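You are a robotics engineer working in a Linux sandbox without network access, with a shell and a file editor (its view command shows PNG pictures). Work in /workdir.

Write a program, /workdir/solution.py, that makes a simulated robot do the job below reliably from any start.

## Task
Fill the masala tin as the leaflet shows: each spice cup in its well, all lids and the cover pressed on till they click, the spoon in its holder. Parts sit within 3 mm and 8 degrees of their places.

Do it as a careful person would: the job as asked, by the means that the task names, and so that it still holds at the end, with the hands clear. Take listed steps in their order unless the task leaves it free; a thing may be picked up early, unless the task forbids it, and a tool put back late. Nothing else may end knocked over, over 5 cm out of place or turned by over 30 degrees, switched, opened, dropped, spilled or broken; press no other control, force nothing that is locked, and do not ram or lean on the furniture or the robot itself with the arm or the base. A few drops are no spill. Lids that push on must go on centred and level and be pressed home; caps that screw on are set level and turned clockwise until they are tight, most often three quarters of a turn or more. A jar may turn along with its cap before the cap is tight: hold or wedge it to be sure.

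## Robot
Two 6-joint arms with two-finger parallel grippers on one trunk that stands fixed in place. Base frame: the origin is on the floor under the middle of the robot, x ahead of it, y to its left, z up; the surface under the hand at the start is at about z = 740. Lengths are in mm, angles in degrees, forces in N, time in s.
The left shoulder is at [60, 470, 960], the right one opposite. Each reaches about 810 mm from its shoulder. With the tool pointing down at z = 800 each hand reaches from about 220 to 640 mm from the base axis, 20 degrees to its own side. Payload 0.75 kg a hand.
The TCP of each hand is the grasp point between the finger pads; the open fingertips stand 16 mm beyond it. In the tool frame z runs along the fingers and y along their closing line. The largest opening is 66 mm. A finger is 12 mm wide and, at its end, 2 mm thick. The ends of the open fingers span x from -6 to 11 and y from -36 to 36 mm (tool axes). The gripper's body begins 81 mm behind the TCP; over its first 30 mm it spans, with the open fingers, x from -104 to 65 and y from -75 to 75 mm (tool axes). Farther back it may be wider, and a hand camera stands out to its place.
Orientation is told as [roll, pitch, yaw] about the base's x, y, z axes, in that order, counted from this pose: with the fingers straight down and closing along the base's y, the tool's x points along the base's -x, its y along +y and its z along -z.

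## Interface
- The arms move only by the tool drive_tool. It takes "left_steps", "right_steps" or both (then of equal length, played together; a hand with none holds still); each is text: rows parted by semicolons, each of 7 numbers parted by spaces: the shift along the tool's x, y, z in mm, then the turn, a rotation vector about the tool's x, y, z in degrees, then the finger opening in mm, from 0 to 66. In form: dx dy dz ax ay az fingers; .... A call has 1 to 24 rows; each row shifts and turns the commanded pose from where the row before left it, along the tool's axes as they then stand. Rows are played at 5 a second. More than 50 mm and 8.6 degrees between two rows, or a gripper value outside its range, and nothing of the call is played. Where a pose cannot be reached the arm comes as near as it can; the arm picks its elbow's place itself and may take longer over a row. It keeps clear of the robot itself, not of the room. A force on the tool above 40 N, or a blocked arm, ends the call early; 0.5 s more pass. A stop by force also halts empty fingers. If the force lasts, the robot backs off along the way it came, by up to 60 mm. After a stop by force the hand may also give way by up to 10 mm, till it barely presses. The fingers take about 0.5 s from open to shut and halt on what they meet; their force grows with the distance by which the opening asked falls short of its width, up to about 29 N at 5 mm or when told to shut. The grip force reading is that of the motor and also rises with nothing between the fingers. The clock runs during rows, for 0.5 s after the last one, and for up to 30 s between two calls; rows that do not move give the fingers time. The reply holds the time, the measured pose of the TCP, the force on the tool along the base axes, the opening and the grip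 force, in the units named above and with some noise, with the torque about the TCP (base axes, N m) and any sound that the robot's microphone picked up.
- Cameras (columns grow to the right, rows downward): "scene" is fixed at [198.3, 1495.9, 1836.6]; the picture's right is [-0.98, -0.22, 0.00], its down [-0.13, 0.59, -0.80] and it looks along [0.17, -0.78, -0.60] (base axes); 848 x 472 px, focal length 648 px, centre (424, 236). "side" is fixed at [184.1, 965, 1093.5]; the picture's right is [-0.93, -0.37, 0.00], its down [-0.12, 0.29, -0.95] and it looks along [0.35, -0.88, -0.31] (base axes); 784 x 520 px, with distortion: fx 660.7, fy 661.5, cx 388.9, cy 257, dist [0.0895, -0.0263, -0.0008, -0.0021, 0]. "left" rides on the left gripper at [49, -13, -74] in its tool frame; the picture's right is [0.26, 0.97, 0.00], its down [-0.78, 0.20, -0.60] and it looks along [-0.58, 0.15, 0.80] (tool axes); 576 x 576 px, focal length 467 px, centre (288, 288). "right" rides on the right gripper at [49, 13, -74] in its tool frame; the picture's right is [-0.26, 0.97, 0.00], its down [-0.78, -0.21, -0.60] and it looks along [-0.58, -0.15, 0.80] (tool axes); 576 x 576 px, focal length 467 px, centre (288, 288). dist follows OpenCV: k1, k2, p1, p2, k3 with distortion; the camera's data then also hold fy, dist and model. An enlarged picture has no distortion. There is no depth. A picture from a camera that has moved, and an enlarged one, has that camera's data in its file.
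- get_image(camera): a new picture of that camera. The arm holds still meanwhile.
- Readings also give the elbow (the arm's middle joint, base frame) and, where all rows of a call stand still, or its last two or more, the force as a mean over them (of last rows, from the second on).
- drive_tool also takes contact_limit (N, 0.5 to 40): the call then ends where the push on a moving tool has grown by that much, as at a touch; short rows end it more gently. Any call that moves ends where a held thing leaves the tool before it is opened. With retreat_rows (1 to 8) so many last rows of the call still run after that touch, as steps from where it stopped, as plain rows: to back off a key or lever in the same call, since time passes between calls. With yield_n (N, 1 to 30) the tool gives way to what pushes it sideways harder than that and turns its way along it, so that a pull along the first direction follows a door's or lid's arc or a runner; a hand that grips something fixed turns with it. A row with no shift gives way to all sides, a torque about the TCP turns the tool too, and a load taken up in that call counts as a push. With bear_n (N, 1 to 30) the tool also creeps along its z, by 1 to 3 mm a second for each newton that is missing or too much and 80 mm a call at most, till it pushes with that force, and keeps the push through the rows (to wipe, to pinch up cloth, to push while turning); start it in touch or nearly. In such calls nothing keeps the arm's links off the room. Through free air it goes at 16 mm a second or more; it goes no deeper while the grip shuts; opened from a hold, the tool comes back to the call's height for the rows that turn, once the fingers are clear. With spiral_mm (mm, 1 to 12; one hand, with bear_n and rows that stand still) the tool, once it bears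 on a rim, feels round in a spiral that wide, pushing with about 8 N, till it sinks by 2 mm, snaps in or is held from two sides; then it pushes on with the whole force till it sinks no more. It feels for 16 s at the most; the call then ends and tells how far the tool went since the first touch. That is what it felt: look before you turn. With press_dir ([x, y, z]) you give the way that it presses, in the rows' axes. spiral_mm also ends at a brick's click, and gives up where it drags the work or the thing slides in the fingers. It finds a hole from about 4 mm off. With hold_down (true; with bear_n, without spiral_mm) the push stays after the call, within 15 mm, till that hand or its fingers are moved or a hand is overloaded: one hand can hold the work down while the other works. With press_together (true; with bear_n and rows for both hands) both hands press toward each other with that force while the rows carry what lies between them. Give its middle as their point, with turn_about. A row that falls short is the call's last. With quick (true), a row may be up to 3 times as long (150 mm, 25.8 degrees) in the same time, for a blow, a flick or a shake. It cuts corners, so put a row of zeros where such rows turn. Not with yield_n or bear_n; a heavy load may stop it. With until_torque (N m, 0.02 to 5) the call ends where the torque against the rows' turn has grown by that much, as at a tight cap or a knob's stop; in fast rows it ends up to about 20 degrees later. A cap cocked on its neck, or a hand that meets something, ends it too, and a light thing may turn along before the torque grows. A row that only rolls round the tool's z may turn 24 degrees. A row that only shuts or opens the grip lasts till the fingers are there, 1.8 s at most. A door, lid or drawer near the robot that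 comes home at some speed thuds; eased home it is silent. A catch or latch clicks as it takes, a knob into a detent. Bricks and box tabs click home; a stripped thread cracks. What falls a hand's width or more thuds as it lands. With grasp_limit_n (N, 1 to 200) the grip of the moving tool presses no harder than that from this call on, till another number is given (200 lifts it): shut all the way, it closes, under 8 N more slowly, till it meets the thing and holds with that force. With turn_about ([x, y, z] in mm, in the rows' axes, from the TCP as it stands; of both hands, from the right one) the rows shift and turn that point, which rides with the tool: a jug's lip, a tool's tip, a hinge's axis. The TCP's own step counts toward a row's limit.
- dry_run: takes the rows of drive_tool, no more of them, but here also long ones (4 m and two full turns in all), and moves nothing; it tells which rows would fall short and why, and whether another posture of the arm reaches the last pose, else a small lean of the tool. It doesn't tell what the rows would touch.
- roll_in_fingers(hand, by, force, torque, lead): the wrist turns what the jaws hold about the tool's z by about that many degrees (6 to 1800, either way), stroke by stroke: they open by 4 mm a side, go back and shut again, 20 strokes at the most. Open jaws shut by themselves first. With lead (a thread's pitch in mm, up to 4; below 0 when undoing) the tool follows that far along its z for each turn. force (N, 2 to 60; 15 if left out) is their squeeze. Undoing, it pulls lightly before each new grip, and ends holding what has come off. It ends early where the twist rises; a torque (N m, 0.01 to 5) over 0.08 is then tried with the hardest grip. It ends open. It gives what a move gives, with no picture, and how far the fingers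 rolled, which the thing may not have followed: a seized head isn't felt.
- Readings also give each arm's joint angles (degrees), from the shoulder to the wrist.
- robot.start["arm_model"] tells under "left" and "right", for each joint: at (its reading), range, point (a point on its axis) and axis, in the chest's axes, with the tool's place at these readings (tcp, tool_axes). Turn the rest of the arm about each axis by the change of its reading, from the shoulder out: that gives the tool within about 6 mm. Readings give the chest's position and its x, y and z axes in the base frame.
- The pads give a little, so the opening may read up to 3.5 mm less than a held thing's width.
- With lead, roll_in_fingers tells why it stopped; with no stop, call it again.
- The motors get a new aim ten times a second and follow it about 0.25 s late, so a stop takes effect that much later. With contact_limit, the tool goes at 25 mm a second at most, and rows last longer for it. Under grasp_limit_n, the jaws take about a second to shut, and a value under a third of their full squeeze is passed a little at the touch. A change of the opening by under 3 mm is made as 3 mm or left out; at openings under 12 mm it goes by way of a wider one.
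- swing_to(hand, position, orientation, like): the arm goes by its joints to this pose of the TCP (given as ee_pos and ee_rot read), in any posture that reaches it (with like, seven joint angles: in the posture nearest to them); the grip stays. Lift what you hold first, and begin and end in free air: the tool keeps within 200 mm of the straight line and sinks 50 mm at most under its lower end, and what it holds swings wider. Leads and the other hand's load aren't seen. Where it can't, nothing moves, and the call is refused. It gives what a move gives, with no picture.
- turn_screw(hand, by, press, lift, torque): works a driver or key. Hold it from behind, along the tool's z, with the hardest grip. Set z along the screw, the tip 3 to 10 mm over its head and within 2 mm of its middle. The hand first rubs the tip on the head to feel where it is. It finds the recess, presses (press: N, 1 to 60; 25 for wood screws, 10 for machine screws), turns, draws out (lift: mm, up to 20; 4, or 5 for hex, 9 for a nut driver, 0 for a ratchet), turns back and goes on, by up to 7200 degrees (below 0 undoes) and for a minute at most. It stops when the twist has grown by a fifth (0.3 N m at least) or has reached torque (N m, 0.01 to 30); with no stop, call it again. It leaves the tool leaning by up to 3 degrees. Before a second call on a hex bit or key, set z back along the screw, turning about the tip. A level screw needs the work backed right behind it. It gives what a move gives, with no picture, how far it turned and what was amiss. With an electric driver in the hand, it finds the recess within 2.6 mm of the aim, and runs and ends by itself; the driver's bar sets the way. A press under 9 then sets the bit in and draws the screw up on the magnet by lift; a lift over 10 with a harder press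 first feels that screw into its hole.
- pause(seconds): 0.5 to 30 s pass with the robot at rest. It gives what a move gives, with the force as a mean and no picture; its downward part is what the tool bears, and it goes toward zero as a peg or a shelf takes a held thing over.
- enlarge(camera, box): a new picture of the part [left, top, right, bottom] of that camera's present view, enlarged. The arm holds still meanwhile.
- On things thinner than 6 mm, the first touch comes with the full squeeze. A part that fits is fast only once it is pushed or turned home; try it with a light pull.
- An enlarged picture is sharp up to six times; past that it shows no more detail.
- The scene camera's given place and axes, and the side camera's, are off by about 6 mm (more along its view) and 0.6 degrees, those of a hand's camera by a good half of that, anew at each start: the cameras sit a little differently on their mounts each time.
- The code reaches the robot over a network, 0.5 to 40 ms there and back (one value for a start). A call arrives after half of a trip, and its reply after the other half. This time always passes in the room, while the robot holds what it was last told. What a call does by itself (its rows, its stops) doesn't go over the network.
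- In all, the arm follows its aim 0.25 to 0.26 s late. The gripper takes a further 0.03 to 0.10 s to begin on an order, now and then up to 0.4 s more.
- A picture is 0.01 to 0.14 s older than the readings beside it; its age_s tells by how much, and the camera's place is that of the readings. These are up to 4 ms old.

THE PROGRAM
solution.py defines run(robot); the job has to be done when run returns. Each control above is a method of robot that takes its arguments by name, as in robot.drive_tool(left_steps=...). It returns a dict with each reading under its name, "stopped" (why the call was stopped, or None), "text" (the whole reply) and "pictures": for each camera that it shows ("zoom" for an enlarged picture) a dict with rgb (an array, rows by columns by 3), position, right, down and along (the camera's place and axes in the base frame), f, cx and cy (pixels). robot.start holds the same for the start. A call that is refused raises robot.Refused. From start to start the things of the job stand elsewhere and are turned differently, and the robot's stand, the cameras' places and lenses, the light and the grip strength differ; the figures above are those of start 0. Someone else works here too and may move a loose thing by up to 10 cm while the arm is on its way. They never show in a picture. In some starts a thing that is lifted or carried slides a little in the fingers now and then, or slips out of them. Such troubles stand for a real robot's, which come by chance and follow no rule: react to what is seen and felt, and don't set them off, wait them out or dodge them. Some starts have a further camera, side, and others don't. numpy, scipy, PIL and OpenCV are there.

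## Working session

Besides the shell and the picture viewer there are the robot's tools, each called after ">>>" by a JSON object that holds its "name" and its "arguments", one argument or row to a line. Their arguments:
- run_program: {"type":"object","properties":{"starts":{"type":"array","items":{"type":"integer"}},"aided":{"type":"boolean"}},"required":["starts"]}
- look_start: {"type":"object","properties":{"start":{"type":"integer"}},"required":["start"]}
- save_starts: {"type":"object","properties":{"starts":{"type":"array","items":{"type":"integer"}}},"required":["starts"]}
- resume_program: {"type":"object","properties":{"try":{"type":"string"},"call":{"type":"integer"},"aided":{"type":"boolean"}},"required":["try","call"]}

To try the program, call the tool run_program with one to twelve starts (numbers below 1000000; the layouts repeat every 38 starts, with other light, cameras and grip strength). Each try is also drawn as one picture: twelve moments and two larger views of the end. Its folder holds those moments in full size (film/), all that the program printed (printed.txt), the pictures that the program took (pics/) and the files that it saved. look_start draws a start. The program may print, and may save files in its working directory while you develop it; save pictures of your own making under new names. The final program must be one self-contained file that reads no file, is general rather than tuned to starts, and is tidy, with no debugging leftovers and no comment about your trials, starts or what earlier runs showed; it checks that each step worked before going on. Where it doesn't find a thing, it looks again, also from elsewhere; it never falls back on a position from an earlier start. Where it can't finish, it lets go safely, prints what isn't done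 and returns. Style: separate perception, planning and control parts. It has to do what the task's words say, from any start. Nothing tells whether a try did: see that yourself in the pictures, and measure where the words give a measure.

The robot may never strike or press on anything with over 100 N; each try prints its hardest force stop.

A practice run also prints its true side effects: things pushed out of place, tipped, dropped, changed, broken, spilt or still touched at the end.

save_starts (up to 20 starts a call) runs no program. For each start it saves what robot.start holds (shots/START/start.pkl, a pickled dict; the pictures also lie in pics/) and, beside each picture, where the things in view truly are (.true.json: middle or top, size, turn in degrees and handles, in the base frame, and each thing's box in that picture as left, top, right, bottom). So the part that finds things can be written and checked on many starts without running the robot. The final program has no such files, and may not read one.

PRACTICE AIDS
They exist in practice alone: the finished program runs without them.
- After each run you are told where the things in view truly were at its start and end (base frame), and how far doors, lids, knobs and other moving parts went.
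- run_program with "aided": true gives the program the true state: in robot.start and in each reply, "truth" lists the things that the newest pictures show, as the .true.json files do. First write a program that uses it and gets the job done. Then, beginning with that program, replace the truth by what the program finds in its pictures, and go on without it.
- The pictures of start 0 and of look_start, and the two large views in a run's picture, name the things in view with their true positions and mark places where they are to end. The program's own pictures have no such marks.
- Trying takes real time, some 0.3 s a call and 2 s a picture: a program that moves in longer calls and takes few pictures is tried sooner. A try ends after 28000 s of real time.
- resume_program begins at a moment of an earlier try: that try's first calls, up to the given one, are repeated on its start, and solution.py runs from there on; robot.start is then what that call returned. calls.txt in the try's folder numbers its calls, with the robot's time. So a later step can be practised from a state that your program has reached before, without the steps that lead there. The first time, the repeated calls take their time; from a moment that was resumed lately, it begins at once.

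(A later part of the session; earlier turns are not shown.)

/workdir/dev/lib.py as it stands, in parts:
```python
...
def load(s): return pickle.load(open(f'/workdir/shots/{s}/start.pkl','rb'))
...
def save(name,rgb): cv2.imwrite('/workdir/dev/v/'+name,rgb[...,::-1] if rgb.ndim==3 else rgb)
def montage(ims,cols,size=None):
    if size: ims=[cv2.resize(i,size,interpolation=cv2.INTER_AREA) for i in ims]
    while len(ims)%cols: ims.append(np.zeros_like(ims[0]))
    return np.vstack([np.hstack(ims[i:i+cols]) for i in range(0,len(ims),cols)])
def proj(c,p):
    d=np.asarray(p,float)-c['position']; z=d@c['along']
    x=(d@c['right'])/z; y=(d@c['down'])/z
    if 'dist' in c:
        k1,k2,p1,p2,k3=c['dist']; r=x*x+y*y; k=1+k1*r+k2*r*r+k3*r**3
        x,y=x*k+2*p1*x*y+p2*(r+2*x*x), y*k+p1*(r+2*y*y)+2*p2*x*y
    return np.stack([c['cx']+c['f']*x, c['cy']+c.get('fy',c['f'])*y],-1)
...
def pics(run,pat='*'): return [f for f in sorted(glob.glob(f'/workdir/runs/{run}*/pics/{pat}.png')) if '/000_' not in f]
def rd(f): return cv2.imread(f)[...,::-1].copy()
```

View /workdir/dev/v/z.png

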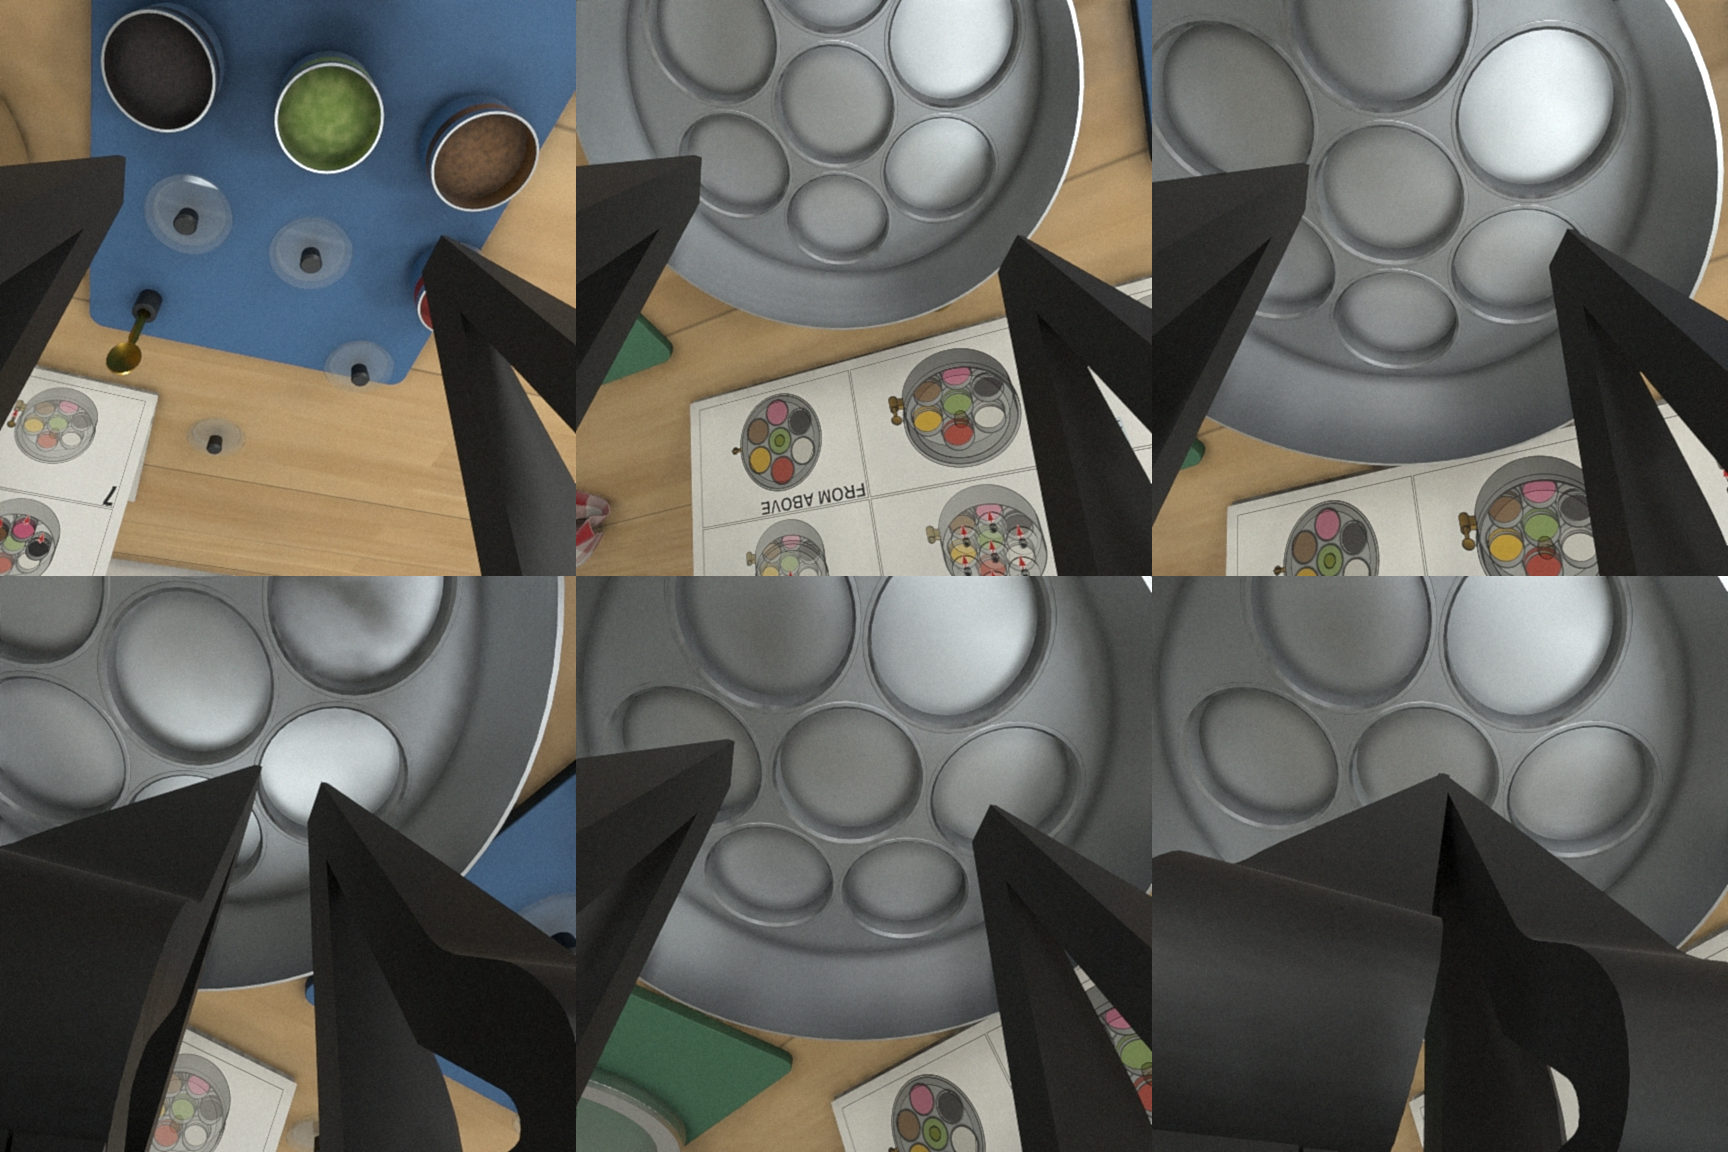

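View /workdir/dev/v/z2.png

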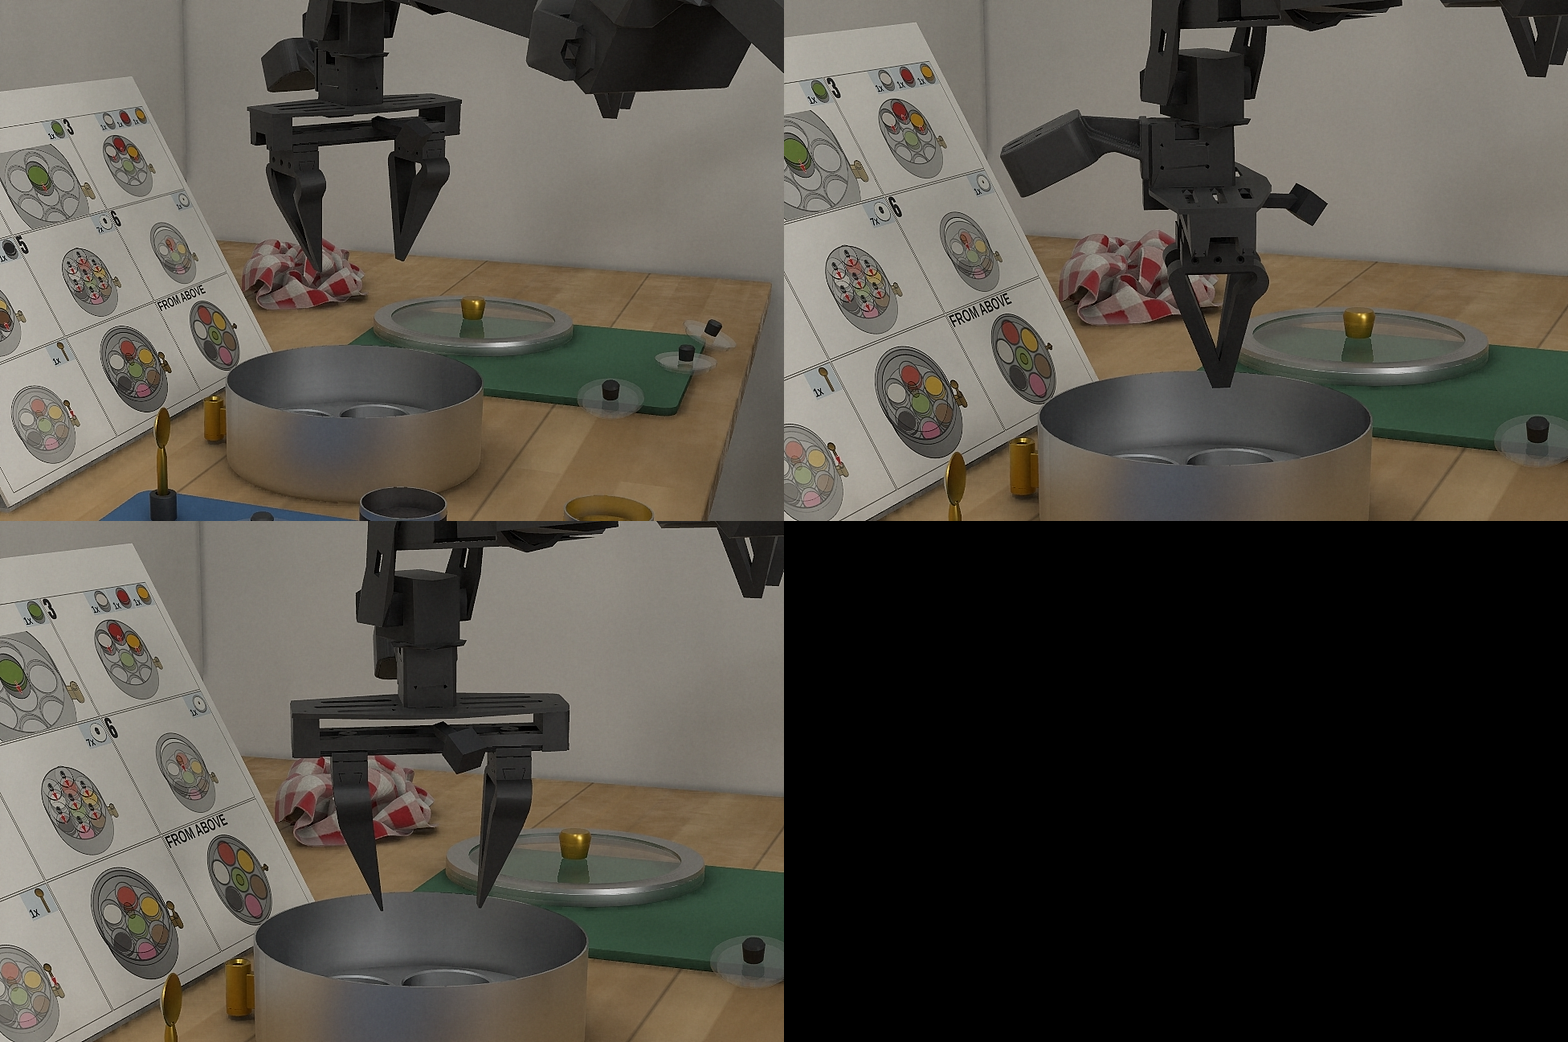

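```bash
cd /workdir/dev; cat >> lib.py <<'E'
def ortho(c,z=745,x0=200,x1=900,y0=-650,y1=650,res=2.0):
    X,Y=np.meshgrid(np.arange(x1,x0,-res),np.arange(y1,y0,-res),indexing='ij')
    u=proj(c,np.stack([X,Y,X*0+z],-1)).astype('float32')
    return cv2.remap(c['rgb'],u[...,0],u[...,1],cv2.INTER_CUBIC)
E
python3 -c "
from lib import *
ims=[]
for s in [1,3,8,11,12,16,21,24,25,28,29,32]:
    st=load(s); im=ortho(st['pictures']['scene'])
    for y in (470,-470):
        for r in (595,695): cv2.circle(im,(int((650-y)/2),int((900-60)/2)),r//2,(255,0,0),1)
    cv2.line(im,(0,325),(650,325),(0,255,255),1)
    cv2.putText(im,str(s),(10,30),0,1,(255,255,0),2); ims.append(im)
save('l0.png',montage(ims,3))
"
```

```text
(no output)
```

View /workdir/dev/v/l0.png

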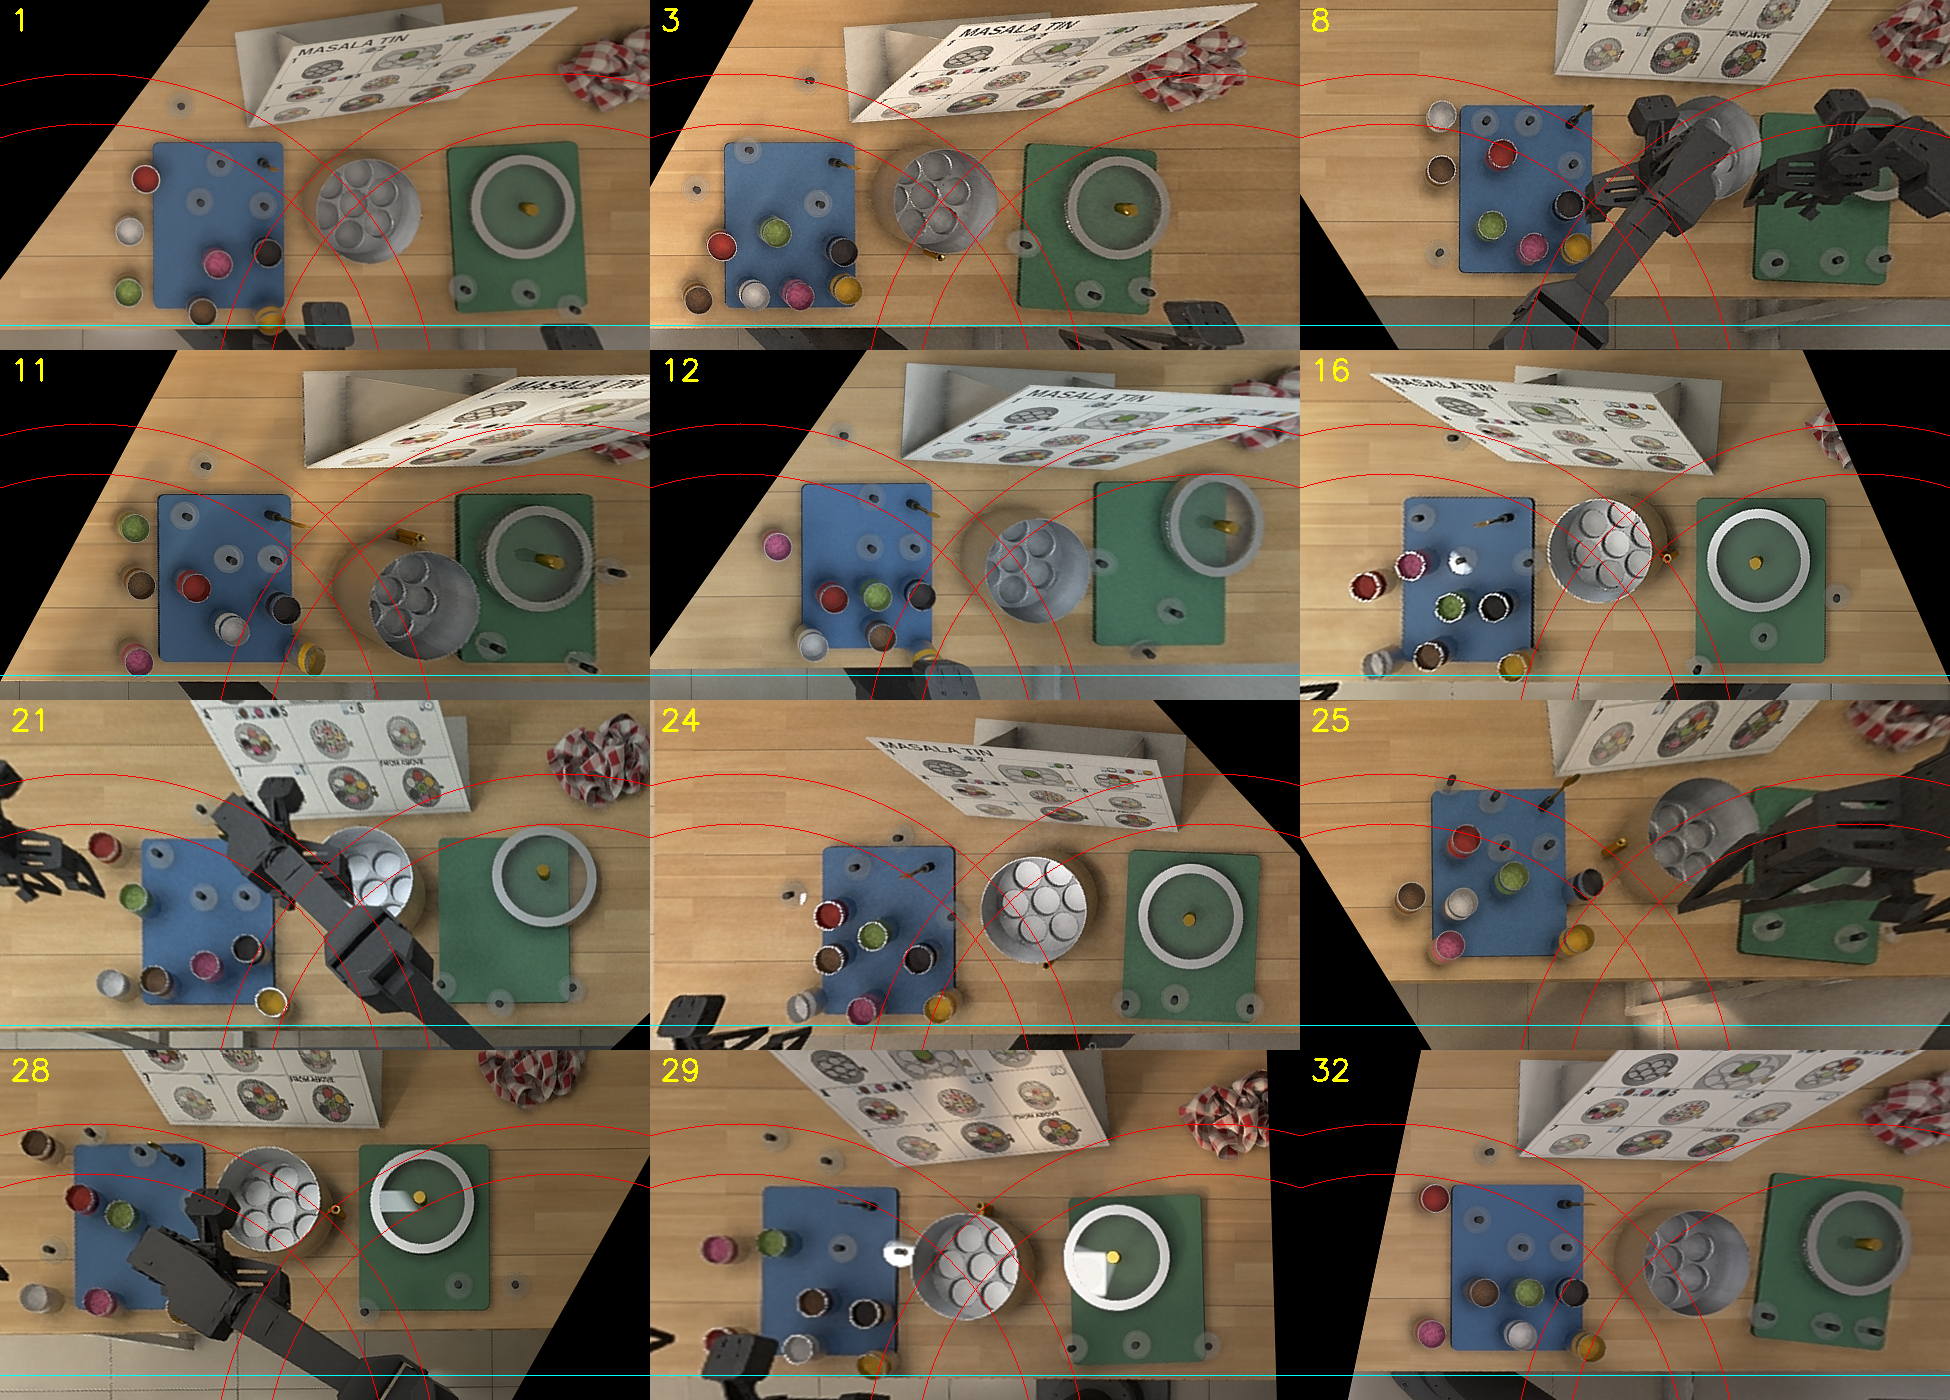

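```bash
cd /workdir; cat > dev/kin.py <<'E'
import numpy as np, time, os, pickle
from scipy.spatial.transform import Rotation as Rot
R0=np.diag([-1.,1,-1])
def rot(rpy): return Rot.from_euler('xyz',rpy,degrees=True).as_matrix()@R0
def rpy(R): return Rot.from_matrix(R@R0).as_euler('xyz',degrees=True)
def rv(v): return Rot.from_rotvec(v,degrees=True).as_matrix()
def vr(R): return Rot.from_matrix(R).as_rotvec(degrees=True)
def Rz(a): return rv([0,0,a])
def Ry(a): return rv([0,a,0])
SG={'left':-1,'right':1}
def fk(side,q):
    s=SG[side]; p=np.array([60.,-470*s,960]); R=Rz(s*q[0])@Ry(q[1]); p=p+R@[59.55,0,300]
    R=R@Ry(q[2]); p=p+R@[0,0,300]; R=R@Rz(s*q[3])@Ry(q[4])@Rz(s*q[5])
    return p+R@[0,0,199.8],R
def ik(side,p,R,q6=0):
    s=SG[side]; w=p-R@[0,0,199.8]-[60.,-470*s,960]; az=np.degrees(np.arctan2(w[1],w[0]))
    r=np.hypot(w[0],w[1]); d=np.hypot(r,w[2]); a=np.hypot(59.55,300); b=300; off=np.degrees(np.arctan2(59.55,300))
    al=np.degrees(np.arccos(np.clip((a*a+d*d-b*b)/(2*a*d),-1,1))); be=np.degrees(np.arccos(np.clip((d*d-a*a-b*b)/(2*a*b),-1,1)))
    q2=np.degrees(np.arctan2(r,w[2]))-al-off; q3=be+off
    M=(Rz(az)@Ry(q2+q3)).T@R
    e=Rot.from_matrix(M).as_euler('ZYZ',degrees=True)
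    return np.array([s*az,q2,q3,s*e[0],e[1],s*e[2]])
def qof(r,side): return np.delete(np.array(r[side+'_joint angles']),2)
def toolR(side,p,spin,lean):
    az=np.degrees(np.arctan2(p[1]+470*SG[side],p[0]-60))
    return Rz(az+spin)@Ry(-lean)@R0
LOG=[]
class Arm:
    def __init__(s,robot,side):
        s.robot=robot; s.side=side; s.r=robot.start
        s.p=np.array(s.r[side+'_ee_pos']); s.R=rot(s.r[side+'_ee_rot']); s.g=66
    def play(s,poses,g=None,**kw):
        g=s.g if g is None else g; rows=[]
        for p,R in poses:
            rows.append(list(s.R.T@(p-s.p))+list(vr(s.R.T@R))+[g]); s.p,s.R=p,R
        s.g=g
        for i in range(0,len(rows),24):
            s.r=s.robot.drive_tool(**{s.side+'_steps':';'.join(' '.join('%.3f'%v for v in r) for r in rows[i:i+24])},**kw)
            if s.r['stopped']: print(s.r['text']); break
        r=s.r;k=s.side
        extra=[l for l in r['text'].split('\n') if not l.startswith(('left','right','chest','clock'))]
        print('%.1f'%r['clock'],k,'cmd',s.p.round(1),'err',(np.array(r[k+'_ee_pos'])-s.p).round(1),'dq',(qof(r,k)-ik(k,s.p,s.R)).round(2),'F',r[k+'_wrist_force'],'w',r[k+'_gripper_width'],r['stopped'],extra)
        return r
    def go(s,p=None,R=None,g=None,step=30,hold=0,**kw):
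        R=s.R if R is None else R; p=s.p if p is None else np.array(p,float)
        v=vr(s.R.T@R); n=max(1,int(np.ceil(max(np.linalg.norm(p-s.p)/step,np.linalg.norm(v)/8))))
        return s.play([(s.p+(p-s.p)*t,s.R@rv(v*t)) for t in np.arange(1,n+1)/n]+[(p,R)]*hold,g,**kw)
    def goj(s,p,R,g=None,hold=1):
        a=ik(s.side,s.p,s.R); b=ik(s.side,np.array(p,float),R); n=1
        while True:
            P=[fk(s.side,a+(b-a)*t) for t in np.arange(0,n+1)/n]
            if all(np.linalg.norm(x[0]-y[0])<45 and np.linalg.norm(vr(x[1].T@y[1]))<8.4 for x,y in zip(P,P[1:])): break
            n+=1
        return s.play(P[1:]+P[-1:]*hold,g)
    def snap(s,tag=''):
        r=s.robot.get_image(camera=s.side)
        LOG.append(dict(tag=tag,side=s.side,pic=r['pictures'][s.side],read={k:v for k,v in s.r.items() if k!='pictures'},cmd=(s.p,s.R),truth=r.get('truth')))
        return r
def dump(): pickle.dump(LOG,open('log.pkl','wb'))
E
cd dev; python3 -c "
from lib import *; from kin import *
for s in range(3):
  st=load(s)
  for k in SG:
    q=np.delete(st['arm_model'][k]['at'],2); p,R=fk(k,q); print(p-st[k+'_ee_pos'],rpy(R)-st[k+'_ee_rot'],ik(k,p,R)-q)
"
cd ..; cat dev/kin.py > solution.py; cat >> solution.py <<'E'
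def run(robot):
    L=Arm(robot,'left'); Rr=Arm(robot,'right')
    p=[300,-400,1000]; Rr.goj(p,toolR('right',p,0,0))
    for p,sp,le in [([340,330,1000],0,0),([340,330,900],0,0),([380,330,980],0,-25),([300,380,900],0,15),([400,250,950],80,0),([400,310,950],80,-25),
        ([480,300,950],160,0),([430,320,950],160,-25),([600,300,900],160,0),([560,350,900],160,-10),([400,400,950],-80,0),([400,330,950],-80,-25),([480,330,950],-160,0),([430,330,950],-160,-25),
        ([420,400,900],-160,-25),([400,250,900],-160,-25),([490,70,930],-160,-25),([480,80,960],-160,-30),([420,140,950],0,0)]:
        L.goj(p,toolR('left',p,sp,le),hold=2); L.snap()
    L.goj([413,49,860],rot([0,0,-90]),g=40); L.snap()
    L.go([413,49,800]); L.snap()
    L.go(g=0); L.snap()
    for i in range(4): L.go(L.p+[-35,0,0],step=10)
    L.snap()
    L.go(g=30); L.go(L.p+[0,0,100]); L.snap()
    dump()
E
```

```text
[-0.01491031 -0.26782684  0.0330271 ] [ 0.03125374  0.06226456 -0.10330748] [-3.55271368e-15  2.77555756e-14  4.26325641e-14  4.16333634e-16
 -9.94759830e-14 -3.55271368e-15]
[-0.13899213 -0.01683753  0.0573901 ] [0.01780263 0.00817745 0.04907398] [ 0.00000000e+00  4.26325641e-14 -5.68434189e-14 -2.49106291e-15
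  2.84217094e-14 -7.10542736e-15]
[-0.13276346 -0.08365343 -0.21908958] [ 0.00262039  0.00863448 -0.03418788] [-7.10542736e-15  1.24344979e-14  0.00000000e+00  1.93595140e-15
  0.00000000e+00 -7.10542736e-15]
[-0.0260588  -0.12373188  0.2172512 ] [-0.02701722  0.02893408  0.0530007 ] [ 0.00000000e+00 -3.55271368e-15  4.26325641e-14 -3.11556336e-15
 -4.26325641e-14  0.00000000e+00]
[ 0.24156969 -0.04719663  0.01368242] [ 0.01022972  0.08628827 -0.08862182] [ 7.10542736e-15  1.77635684e-15 -1.42108547e-14 -2.49106291e-15
  0.00000000e+00  3.55271368e-15]
[-0.10812068 -0.09918097  0.0903632 ] [0.0307786  0.00678022 0.02500285] [ 0.00000000e+00 -2.13162821e-14  0.00000000e+00 -6.22765728e-16
  2.84217094e-14  7.10542736e-15]
```

>>> {"name": "run_program", "arguments": {
  "starts": [0,38,76],
  "aided": true
}}

```text
start 0: the program ran to its end; ended at 59 s after 54 calls; force stops 0; side effects: none; picture: runs/006_start0/film.png
truly, at the start (base frame, mm): round spice tin middle [523.0, 50.0, 772.0], turned 3.0 degrees; cardamom cup middle [413.0, 315.0, 766.0], turned -90.0 degrees; turmeric cup middle [292.0, 197.0, 766.0], turned -93.0 degrees; chilli cup middle [501.0, 431.0, 766.0], turned 91.0 degrees; rock salt cup middle [324.0, 497.0, 758.0], turned -1.0 degrees; mustard seed cup middle [413.0, 230.0, 766.0], turned -90.0 degrees; rose petal cup middle [329.0, 315.0, 766.0], turned -90.0 degrees; cumin cup middle [413.0, 400.0, 766.0], turned -90.0 degrees; brass spice spoon middle [581.0, 230.0, 787.0], turned -90.0 degrees; clear cup lid middle [507.0, 333.0, 759.0], turned -145.0 degrees; clear cup lid middle [500.0, 250.0, 759.0], turned -97.0 degrees; clear cup lid middle [600.0, 400.0, 759.0], turned -30.0 degrees; clear cup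 lid middle [734.0, 305.0, 751.0], turned -92.0 degrees; clear cup lid middle [344.0, -137.0, 757.0], turned -158.0 degrees; clear cup lid middle [297.0, -273.0, 759.0], turned 11.0 degrees; clear cup lid middle [285.0, -385.0, 758.0], turned -120.0 degrees
truly, at the end (base frame, mm): round spice tin middle [393.0, 61.0, 772.0], turned 8.0 degrees; cardamom cup middle [413.0, 315.0, 766.0], turned -90.0 degrees; turmeric cup middle [292.0, 197.0, 766.0], turned -93.0 degrees; chilli cup middle [501.0, 431.0, 766.0], turned 91.0 degrees; rock salt cup middle [324.0, 497.0, 758.0], turned -1.0 degrees; mustard seed cup middle [413.0, 230.0, 766.0], turned -90.0 degrees; rose petal cup middle [329.0, 315.0, 766.0], turned -90.0 degrees; cumin cup middle [413.0, 400.0, 766.0], turned -90.0 degrees; brass spice spoon middle [581.0, 230.0, 787.0], turned -90.0 degrees; clear cup lid middle [507.0, 333.0, 759.0], turned -145.0 degrees; clear cup lid middle [500.0, 250.0, 759.0], turned -97.0 degrees; clear cup lid middle [600.0, 400.0, 759.0], turned -30.0 degrees; clear cup lid middle [734.0, 305.0, 751.0], turned -92.0 degrees; clear cup lid middle [344.0, -137.0, 757.0], turned -158.0 degrees; clear cup lid middle [297.0, -273.0, 759.0], turned 11.0 degrees; clear cup lid middle [285.0, -385.0, 758.0], turned -120.0 degrees
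 [-0.07 -0.12  0.09  0.2   0.03 -0.2 ] F [-14.8, 4.4, -2.0] w 66.0 None []
22.1 left cmd [560. 350. 900.] err [-0.4  0.8 -9.3] dq [ 0.02  1.15 -0.24 -0.22  0.14  0.15] F [11.4, -2.2, -0.2] w 66.0 None []
29.3 left cmd [400. 400. 950.] err [ 2.2 -2.3 -3. ] dq [ 0.17  0.79 -0.39  0.2  -0.19  0.1 ] F [6.8, -1.6, 0.1] w 66.0 None []
31.1 left cmd [400. 330. 950.] err [-1.5  0.2 -0.2] dq [ 0.15 -0.53  0.81 -0.11 -0.68  0.09] F [-6.7, 4.3, -0.6] w 66.0 None []
34.0 left cmd [480. 330. 950.] err [-3.5  0.2 -0.1] dq [ 0.27 -0.55  0.89 -0.3  -0.34  0.4 ] F [-6.8, 2.1, -1.4] w 66.0 None []
35.7 left cmd [430. 330. 950.] err [ 0.8 -0.5 -2.9] dq [-0.04  0.66 -0.25  0.22  0.11 -0.32] F [7.4, -3.1, 0.6] w 66.0 None []
37.1 left cmd [420. 400. 900.] err [ 0.8 -2.5  0.7] dq [ 0.26  0.13 -0.48  0.28  0.4  -0.43] F [5.6, -2.0, -0.2] w 66.0 None []
38.8 left cmd [400. 250. 900.] err [-1.4  3.  -0.2] dq [-0.17 -0.36  0.62 -0.33 -0.13  0.19] F [-4.7, 4.0, -0.3] w 66.0 None []
40.9 left cmd [490.  70. 930.] err [-0.2  2.3 -1.2] dq [ 0.02 -0.1   0.39 -0.51  0.02  0.26] F [-7.8, 7.9, -1.6] w 66.0 None []
42.0 left cmd [480.  80. 960.] err [  1.3  -0.4 -11.8] dq [ 0.04  1.53 -0.53 -0.39  0.26 -0.07] F [9.0, -7.9, 0.6] w 66.0 None []
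47.0 left cmd [420. 140. 950.] err [-1.3 -0.6 -6.9] dq [ 0.39  0.58  0.39 -0.6  -0.28 -0.1 ] F [-2.1, 2.3, -3.1] w 66.0 None []
48.9 left cmd [413.  49. 860.] err [ 1.7  2.1 -0.6] dq [-0.12  0.02  0.21 -0.5  -0.03  0.08] F [-1.6, 0.5, 2.0] w 40.0 None []
50.0 left cmd [413.  49. 800.] err [ 3.2 -0.2  4.1] dq [-0.12 -0.28 -0.34 -0.5   0.11  0.08] F [2.2, -2.0, 2.3] w 40.0 None []
51.0 left cmd [413.  49. 800.] err [ 2.6 -0.2  3.4] dq [-0.02 -0.18 -0.34 -0.4   0.01 -0.82] F [-0.8, 1.8, 5.2] w 1.8 None []
52.3 left cmd [378.  49. 800.] err [15.2  4.6  3.3] dq [-1.43  0.39 -1.34 -0.6   0.35 -0.03] F [9.8, -8.8, 6.4] w 1.8 None []
53.6 left cmd [343.  49. 800.] err [15.4  3.9  3.3] dq [-1.39  0.23 -1.18 -0.8   0.25  0.11] F [9.3, -6.4, 6.9] w 1.8 None []
54.9 left cmd [308.  49. 800.] err [15.3  3.4  3.4] dq [-1.5   0.17 -1.   -0.8   0.13  0.1 ] F [7.0, -7.2, 6.2] w 1.8 None []
56.2 left cmd [273.  49. 800.] err [15.4  2.5  3.3] dq [-1.46  0.01 -0.73 -1.    0.02  0.14] F [7.3, -7.8, 7.4] w 1.8 None []
58.0 left cmd [273.  49. 800.] err [15.6  2.7  3.3] dq [-1.36  0.01 -0.83 -1.2   0.12  0.24] F [-0.9, 2.3, -1.2] w 29.9 None []
59.3 left cmd [273.  49. 900.] err [ -0.1   4.9 -14.6] dq [ 0.04  1.32  0.8  -0.8  -0.32  0.24] F [-0.2, -0.7, -5.0] w 29.9 None []

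start 38: the program ran to its end; ended at 62 s after 54 calls; force stops 0; side effects: none; picture: runs/006_start38/film.png
truly, at the start (base frame, mm): round spice tin middle [523.0, 49.0, 772.0], turned 3.0 degrees; cardamom cup middle [413.0, 315.0, 766.0], turned -90.0 degrees; turmeric cup middle [292.0, 197.0, 766.0], turned -93.0 degrees; chilli cup middle [501.0, 431.0, 766.0], turned 91.0 degrees; rock salt cup middle [324.0, 497.0, 758.0], turned -2.0 degrees; mustard seed cup middle [413.0, 230.0, 766.0], turned -90.0 degrees; rose petal cup middle [329.0, 315.0, 766.0], turned -90.0 degrees; cumin cup middle [413.0, 400.0, 766.0], turned -90.0 degrees; brass spice spoon middle [581.0, 230.0, 787.0], turned -90.0 degrees; clear cup lid middle [507.0, 333.0, 759.0], turned -145.0 degrees; clear cup lid middle [500.0, 250.0, 759.0], turned -98.0 degrees; clear cup lid middle [600.0, 400.0, 759.0], turned -30.0 degrees; clear cup lid middle [735.0, 305.0, 751.0], turned -92.0 degrees; clear cup lid middle [344.0, -137.0, 757.0], turned -158.0 degrees; clear cup lid middle [297.0, -273.0, 759.0], turned 11.0 degrees; clear cup lid middle [285.0, -385.0, 758.0], turned -120.0 degrees
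truly, at the end (base frame, mm): round spice tin middle [356.0, 55.0, 772.0], turned 7.0 degrees; cardamom cup middle [413.0, 315.0, 766.0], turned -90.0 degrees; turmeric cup middle [292.0, 197.0, 766.0], turned -93.0 degrees; chilli cup middle [501.0, 431.0, 766.0], turned 91.0 degrees; rock salt cup middle [324.0, 497.0, 758.0], turned -2.0 degrees; mustard seed cup middle [413.0, 230.0, 766.0], turned -90.0 degrees; rose petal cup middle [329.0, 315.0, 766.0], turned -90.0 degrees; cumin cup middle [413.0, 400.0, 766.0], turned -90.0 degrees; brass spice spoon middle [581.0, 230.0, 787.0], turned -90.0 degrees; clear cup lid middle [507.0, 333.0, 759.0], turned -145.0 degrees; clear cup lid middle [500.0, 250.0, 759.0], turned -98.0 degrees; clear cup lid middle [600.0, 400.0, 759.0], turned -30.0 degrees; clear cup lid middle [735.0, 305.0, 751.0], turned -92.0 degrees; clear cup lid middle [344.0, -137.0, 757.0], turned -158.0 degrees; clear cup lid middle [297.0, -273.0, 759.0], turned 11.0 degrees; clear cup lid middle [285.0, -385.0, 758.0], turned -120.0 degrees
2 -0.01  0.6   0.33 -0.4 ] F [-14.0, 4.3, -1.5] w 66.0 None []
23.0 left cmd [560. 350. 900.] err [ -1.   -0.7 -10. ] dq [-0.08  1.35 -0.34  0.38  0.34  0.15] F [11.4, -3.3, -0.5] w 66.0 None []
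30.4 left cmd [400. 400. 950.] err [ 1.7 -2.1 -3.3] dq [ 0.07  0.79 -0.29  0.4  -0.19  0.  ] F [7.8, -1.8, -0.7] w 66.0 None []
32.2 left cmd [400. 330. 950.] err [-0.9  0.2 -0.2] dq [-0.15 -0.33  0.31  0.29 -0.28 -0.11] F [-5.9, 3.6, -1.7] w 66.0 None []
35.2 left cmd [480. 330. 950.] err [-3.5  0.1 -0.3] dq [ 0.17 -0.35  0.69  0.    0.06  0.2 ] F [-7.3, 3.4, -0.9] w 66.0 None []
37.0 left cmd [430. 330. 950.] err [-0.2 -0.4 -3. ] dq [-0.14  0.56 -0.15  0.62  0.01 -0.32] F [5.9, -2.9, 0.4] w 66.0 None []
38.4 left cmd [420. 400. 900.] err [-0.  -2.5  0.4] dq [ 0.06  0.03 -0.28  1.08  0.1  -0.83] F [4.6, -1.4, 1.1] w 66.0 None []
40.2 left cmd [400. 250. 900.] err [-2.6  2.   0.1] dq [ 0.03 -0.46  0.52 -0.03  0.07  0.29] F [-4.4, 3.9, 0.8] w 66.0 None []
42.4 left cmd [490.  70. 930.] err [-0.6  1.1 -0.9] dq [ 0.12 -0.1   0.29 -0.41  0.02  0.36] F [-7.2, 9.0, -1.0] w 66.0 None []
43.6 left cmd [480.  80. 960.] err [  1.8   0.3 -11.3] dq [-0.16  1.43 -0.43  0.11  0.16 -0.07] F [8.1, -8.6, -0.9] w 66.0 None []
48.6 left cmd [420. 140. 950.] err [-1.6 -0.4 -5.5] dq [ 0.19  0.48  0.29 -0.2  -0.08 -0.  ] F [-4.6, 3.7, -3.0] w 66.0 None []
50.6 left cmd [413.  49. 860.] err [-0.3  1.4  0.5] dq [-0.02  0.12 -0.29 -0.2   0.67  0.28] F [-8.6, 8.8, 1.2] w 40.0 None []
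51.8 left cmd [413.  49. 800.] err [ 2.3 -1.7  5.2] dq [-0.02 -0.08 -0.84 -0.2   0.61  0.28] F [0.8, -2.7, 2.7] w 40.0 None []
52.8 left cmd [413.  49. 800.] err [ 1.7 -1.3  3.4] dq [-0.02  0.12 -0.84 -0.2   0.61 -0.02] F [-0.5, 0.1, 1.3] w 0.0 None []
54.2 left cmd [378.  49. 800.] err [ -0.4   2.5 -12.2] dq [-0.03  1.79 -0.84 -0.2   0.65 -0.43] F [8.0, -10.0, -3.7] w 0.0 None []
55.5 left cmd [343.  49. 800.] err [  1.3   2.3 -10.7] dq [-0.19  1.73 -0.98 -0.2   0.55 -0.29] F [6.6, -9.4, -3.0] w 0.0 None []
57.0 left cmd [308.  49. 800.] err [ 4.6  3.1 -8.9] dq [-0.5   1.47 -0.8  -0.4   0.33  0.  ] F [7.6, -9.8, -3.6] w 0.0 None []
58.3 left cmd [273.  49. 800.] err [ 4.2  2.9 -7.7] dq [-0.46  1.31 -0.73 -0.5   0.52  0.14] F [5.8, -9.0, -3.4] w 0.0 None []
60.2 left cmd [273.  49. 800.] err [ 6.9  4.3 -7.8] dq [-0.66  1.31 -0.73 -0.8   0.52  0.24] F [2.2, -3.0, 1.0] w 29.8 None []
61.5 left cmd [273.  49. 900.] err [ -0.2   3.4 -13.1] dq [ 0.04  1.32  0.6  -0.5  -0.32  0.14] F [0.6, -0.7, -3.9] w 30.0 None []

start 76: the program ran to its end; ended at 60 s after 54 calls; force stops 0; side effects: none; picture: runs/006_start76/film.png
truly, at the start (base frame, mm): round spice tin middle [523.0, 49.0, 772.0], turned 3.0 degrees; cardamom cup middle [413.0, 315.0, 766.0], turned -90.0 degrees; turmeric cup middle [292.0, 197.0, 766.0], turned -93.0 degrees; chilli cup middle [501.0, 431.0, 766.0], turned 91.0 degrees; rock salt cup middle [324.0, 497.0, 758.0], turned -2.0 degrees; mustard seed cup middle [413.0, 230.0, 766.0], turned -90.0 degrees; rose petal cup middle [329.0, 315.0, 766.0], turned -90.0 degrees; cumin cup middle [413.0, 400.0, 766.0], turned -90.0 degrees; brass spice spoon middle [581.0, 230.0, 787.0], turned -90.0 degrees; clear cup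 lid middle [507.0, 333.0, 759.0], turned -145.0 degrees; clear cup lid middle [500.0, 250.0, 759.0], turned -98.0 degrees; clear cup lid middle [600.0, 400.0, 759.0], turned -30.0 degrees; clear cup lid middle [735.0, 305.0, 751.0], turned -92.0 degrees; clear cup lid middle [344.0, -137.0, 757.0], turned -158.0 degrees; clear cup lid middle [297.0, -273.0, 759.0], turned 11.0 degrees; clear cup lid middle [285.0, -385.0, 758.0], turned -120.0 degrees
truly, at the end (base frame, mm): round spice tin middle [395.0, 62.0, 772.0], turned 8.0 degrees; cardamom cup middle [413.0, 315.0, 766.0], turned -90.0 degrees; turmeric cup middle [292.0, 197.0, 766.0], turned -93.0 degrees; chilli cup middle [501.0, 431.0, 766.0], turned 91.0 degrees; rock salt cup middle [324.0, 497.0, 758.0], turned -2.0 degrees; mustard seed cup middle [413.0, 230.0, 766.0], turned -90.0 degrees; rose petal cup middle [329.0, 315.0, 766.0], turned -90.0 degrees; cumin cup middle [413.0, 400.0, 766.0], turned -90.0 degrees; brass spice spoon middle [581.0, 230.0, 787.0], turned -90.0 degrees; clear cup lid middle [507.0, 333.0, 759.0], turned -145.0 degrees; clear cup lid middle [500.0, 250.0, 759.0], turned -98.0 degrees; clear cup lid middle [600.0, 400.0, 759.0], turned -30.0 degrees; clear cup lid middle [735.0, 305.0, 751.0], turned -92.0 degrees; clear cup lid middle [344.0, -137.0, 757.0], turned -158.0 degrees; clear cup lid middle [297.0, -273.0, 759.0], turned 11.0 degrees; clear cup lid middle [285.0, -385.0, 758.0], turned -120.0 degrees
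dq [-0.17  0.48 -1.01  0.    0.83 -0.1 ] F [-12.7, 4.7, -1.5] w 66.1 None []
22.6 left cmd [560. 350. 900.] err [ 1.5  0.4 -8.6] dq [ 0.02  1.55 -1.04 -0.32  0.64  0.35] F [11.1, -2.6, -1.7] w 66.1 None []
29.9 left cmd [400. 400. 950.] err [ 2.3 -2.2 -2.6] dq [ 0.27  0.69 -0.29  0.1  -0.39  0.3 ] F [7.2, -2.8, -1.0] w 66.1 None []
31.6 left cmd [400. 330. 950.] err [-1.6  0.6  0. ] dq [ 0.05 -0.33  0.41 -0.11 -0.08 -0.11] F [-5.1, 4.4, -1.4] w 66.1 None []
34.6 left cmd [480. 330. 950.] err [-3.   1.1 -0.1] dq [ 0.07 -0.45  0.69 -0.1  -0.14  0.2 ] F [-8.0, 2.0, -0.8] w 66.1 None []
36.3 left cmd [430. 330. 950.] err [ 0.3  1.  -2.4] dq [-0.14  0.36  0.05  0.02 -0.19 -0.02] F [7.0, -3.0, 0.1] w 66.1 None []
37.7 left cmd [420. 400. 900.] err [ 0.5 -1.9  1.1] dq [ 0.26 -0.07 -0.08 -0.12 -0.1   0.37] F [3.8, -1.8, 0.4] w 66.1 None []
39.5 left cmd [400. 250. 900.] err [-1.3  3.2 -0.9] dq [-0.07 -0.36  0.72 -0.73 -0.33  0.59] F [-3.9, 2.8, 0.3] w 66.1 None []
41.6 left cmd [490.  70. 930.] err [-0.5  2.3 -1. ] dq [ 0.12 -0.2   0.49 -0.71  0.02  0.46] F [-7.4, 8.0, -1.3] w 66.1 None []
42.8 left cmd [480.  80. 960.] err [  1.5   1.  -11.7] dq [-0.06  1.33 -0.23 -0.59  0.26  0.33] F [8.2, -8.5, -0.1] w 66.1 None []
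47.8 left cmd [420. 140. 950.] err [-1.6  1.1 -6.3] dq [ 0.19  0.38  0.59 -0.5  -0.18 -0.  ] F [-4.2, 4.8, -2.2] w 66.1 None []
49.7 left cmd [413.  49. 860.] err [-0.8  2.8 -1. ] dq [ 0.08 -0.08  0.31 -0.6   0.37  0.38] F [-7.1, 9.1, 0.6] w 40.0 None []
50.9 left cmd [413.  49. 800.] err [ 2.3 -1.1  4.8] dq [ 0.08 -0.08 -0.84 -0.6   0.71  0.38] F [0.5, -2.2, 2.4] w 40.0 None []
51.9 left cmd [413.  49. 800.] err [ 2.5 -1.   4.5] dq [ 0.08 -0.08 -0.84 -0.6   0.61 -0.82] F [2.0, -2.0, 6.4] w 2.2 None []
53.2 left cmd [378.  49. 800.] err [17.   5.   4.5] dq [-1.53  0.29 -1.54 -0.7   0.35 -0.03] F [10.6, -8.4, 7.6] w 2.2 None []
54.5 left cmd [343.  49. 800.] err [17.4  5.1  4.5] dq [-1.59  0.03 -0.98 -1.    0.15  0.31] F [9.2, -7.3, 7.1] w 2.2 None []
55.9 left cmd [308.  49. 800.] err [17.8  3.7  4.7] dq [-1.6  -0.03 -1.   -1.2   0.03  0.4 ] F [9.2, -6.5, 7.4] w 2.2 None []
57.2 left cmd [273.  49. 800.] err [17.6  2.4  4.7] dq [-1.56 -0.09 -0.93 -1.3   0.02  0.34] F [7.1, -7.3, 8.5] w 2.2 None []
59.0 left cmd [273.  49. 800.] err [17.7  2.1  4.6] dq [-1.56 -0.09 -0.93 -1.3   0.02  0.34] F [1.9, -3.8, 0.3] w 30.1 None []
60.3 left cmd [273.  49. 900.] err [  0.6   4.4 -13.6] dq [-0.06  1.32  0.6  -0.7  -0.22  0.34] F [0.3, 0.8, -4.3] w 30.1 None []
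```

```bash
ls -la --time-style=full-iso /workdir/runs/*/printed.txt /workdir/runs/*/solution.py
```

```text
-rw-r--r-- 1 agent agent  2588 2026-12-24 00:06:38.740941386 +0000 /workdir/runs/004_start0/printed.txt
-rw-r--r-- 1 agent agent   849 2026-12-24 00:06:28.017215992 +0000 /workdir/runs/004_start0/solution.py
-rw-r--r-- 1 agent agent 11127 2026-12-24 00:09:51.340950594 +0000 /workdir/runs/005_start0/printed.txt
-rw-r--r-- 1 agent agent  2527 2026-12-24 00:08:27.594617006 +0000 /workdir/runs/005_start0/solution.py
-rw-r--r-- 1 agent agent  3700 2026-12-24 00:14:34.396964126 +0000 /workdir/runs/006_start0/printed.txt
-rw-r--r-- 1 agent agent  4229 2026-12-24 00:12:39.814050392 +0000 /workdir/runs/006_start0/solution.py
-rw-r--r-- 1 agent agent  3712 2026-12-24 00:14:34.592964135 +0000 /workdir/runs/006_start38/printed.txt
-rw-r--r-- 1 agent agent  4229 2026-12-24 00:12:39.620933764 +0000 /workdir/runs/006_start38/solution.py
-rw-r--r-- 1 agent agent  3697 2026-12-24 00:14:38.300964312 +0000 /workdir/runs/006_start76/printed.txt
-rw-r--r-- 1 agent agent  4229 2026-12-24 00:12:40.086951178 +0000 /workdir/runs/006_start76/solution.py
```

```bash
cd /workdir/dev; python3 -c "
from lib import *
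save('z.png',montage([rd(x) for x in pics('006_start38','*left')],6,(320,320)))
save('z2.png',montage([rd(x) for s in (0,38,76) for x in pics('006_start%d'%s,'*left')[-6:]],6,(320,320)))
for s in (0,38,76):
  L=pickle.load(open('../runs/006_start%d/log.pkl'%s,'rb'))
  print([[t['centre'][:2] for t in l['truth'] if 'round' in t['name']] for l in L])
print(L[0]['truth'][:2])
"
```

```text
[[[523.0, 50.0]], [[523.0, 50.0]], [[523.0, 50.0]], [[523.0, 50.0]], [[523.0, 50.0]], [[523.0, 50.0]], [[523.0, 50.0]], [[523.0, 50.0]], [[523.0, 50.0]], [[523.0, 50.0]], [[523.0, 50.0]], [[523.0, 50.0]], [[523.0, 50.0]], [[523.0, 50.0]], [[523.0, 50.0]], [[523.0, 50.0]], [[523.0, 50.0]], [[523.0, 50.0]], [[523.0, 50.0]], [[523.0, 50.0]], [[523.0, 50.0]], [[523.0, 54.0]], [[394.0, 61.0]], [[393.0, 61.0]]]
[[[523.0, 49.0]], [[523.0, 49.0]], [[523.0, 49.0]], [[523.0, 49.0]], [[523.0, 49.0]], [[523.0, 49.0]], [[523.0, 49.0]], [[523.0, 49.0]], [[523.0, 49.0]], [[523.0, 49.0]], [[523.0, 49.0]], [[523.0, 49.0]], [[523.0, 49.0]], [[523.0, 49.0]], [[523.0, 49.0]], [[523.0, 49.0]], [[523.0, 49.0]], [[523.0, 49.0]], [[523.0, 49.0]], [[523.0, 49.0]], [[435.0, 48.0]], [[435.0, 48.0]], [[369.0, 54.0]], [[356.0, 55.0]]]
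[[[523.0, 49.0]], [[523.0, 49.0]], [[523.0, 49.0]], [[523.0, 49.0]], [[523.0, 49.0]], [[523.0, 49.0]], [[523.0, 49.0]], [[523.0, 49.0]], [[523.0, 49.0]], [[523.0, 49.0]], [[523.0, 49.0]], [[523.0, 49.0]], [[523.0, 49.0]], [[523.0, 49.0]], [[523.0, 49.0]], [[523.0, 49.0]], [[523.0, 49.0]], [[523.0, 49.0]], [[523.0, 49.0]], [[523.0, 49.0]], [[523.0, 49.0]], [[523.0, 52.0]], [[397.0, 62.0]], [[395.0, 62.0]]]
[{'name': 'round spice tin', 'centre': [523.0, 49.0, 772.0], 'size': [222.0, 196.0, 64.0], 'yaw': 3.0, 'tilt': 0, 'foot_top_z': [740.0, 804.0]}, {'name': 'cardamom cup', 'centre': [413.0, 315.0, 766.0], 'size': [54.0, 54.0, 36.0], 'yaw': -90.0, 'tilt': 0, 'foot_top_z': [748.0, 784.0]}]
```

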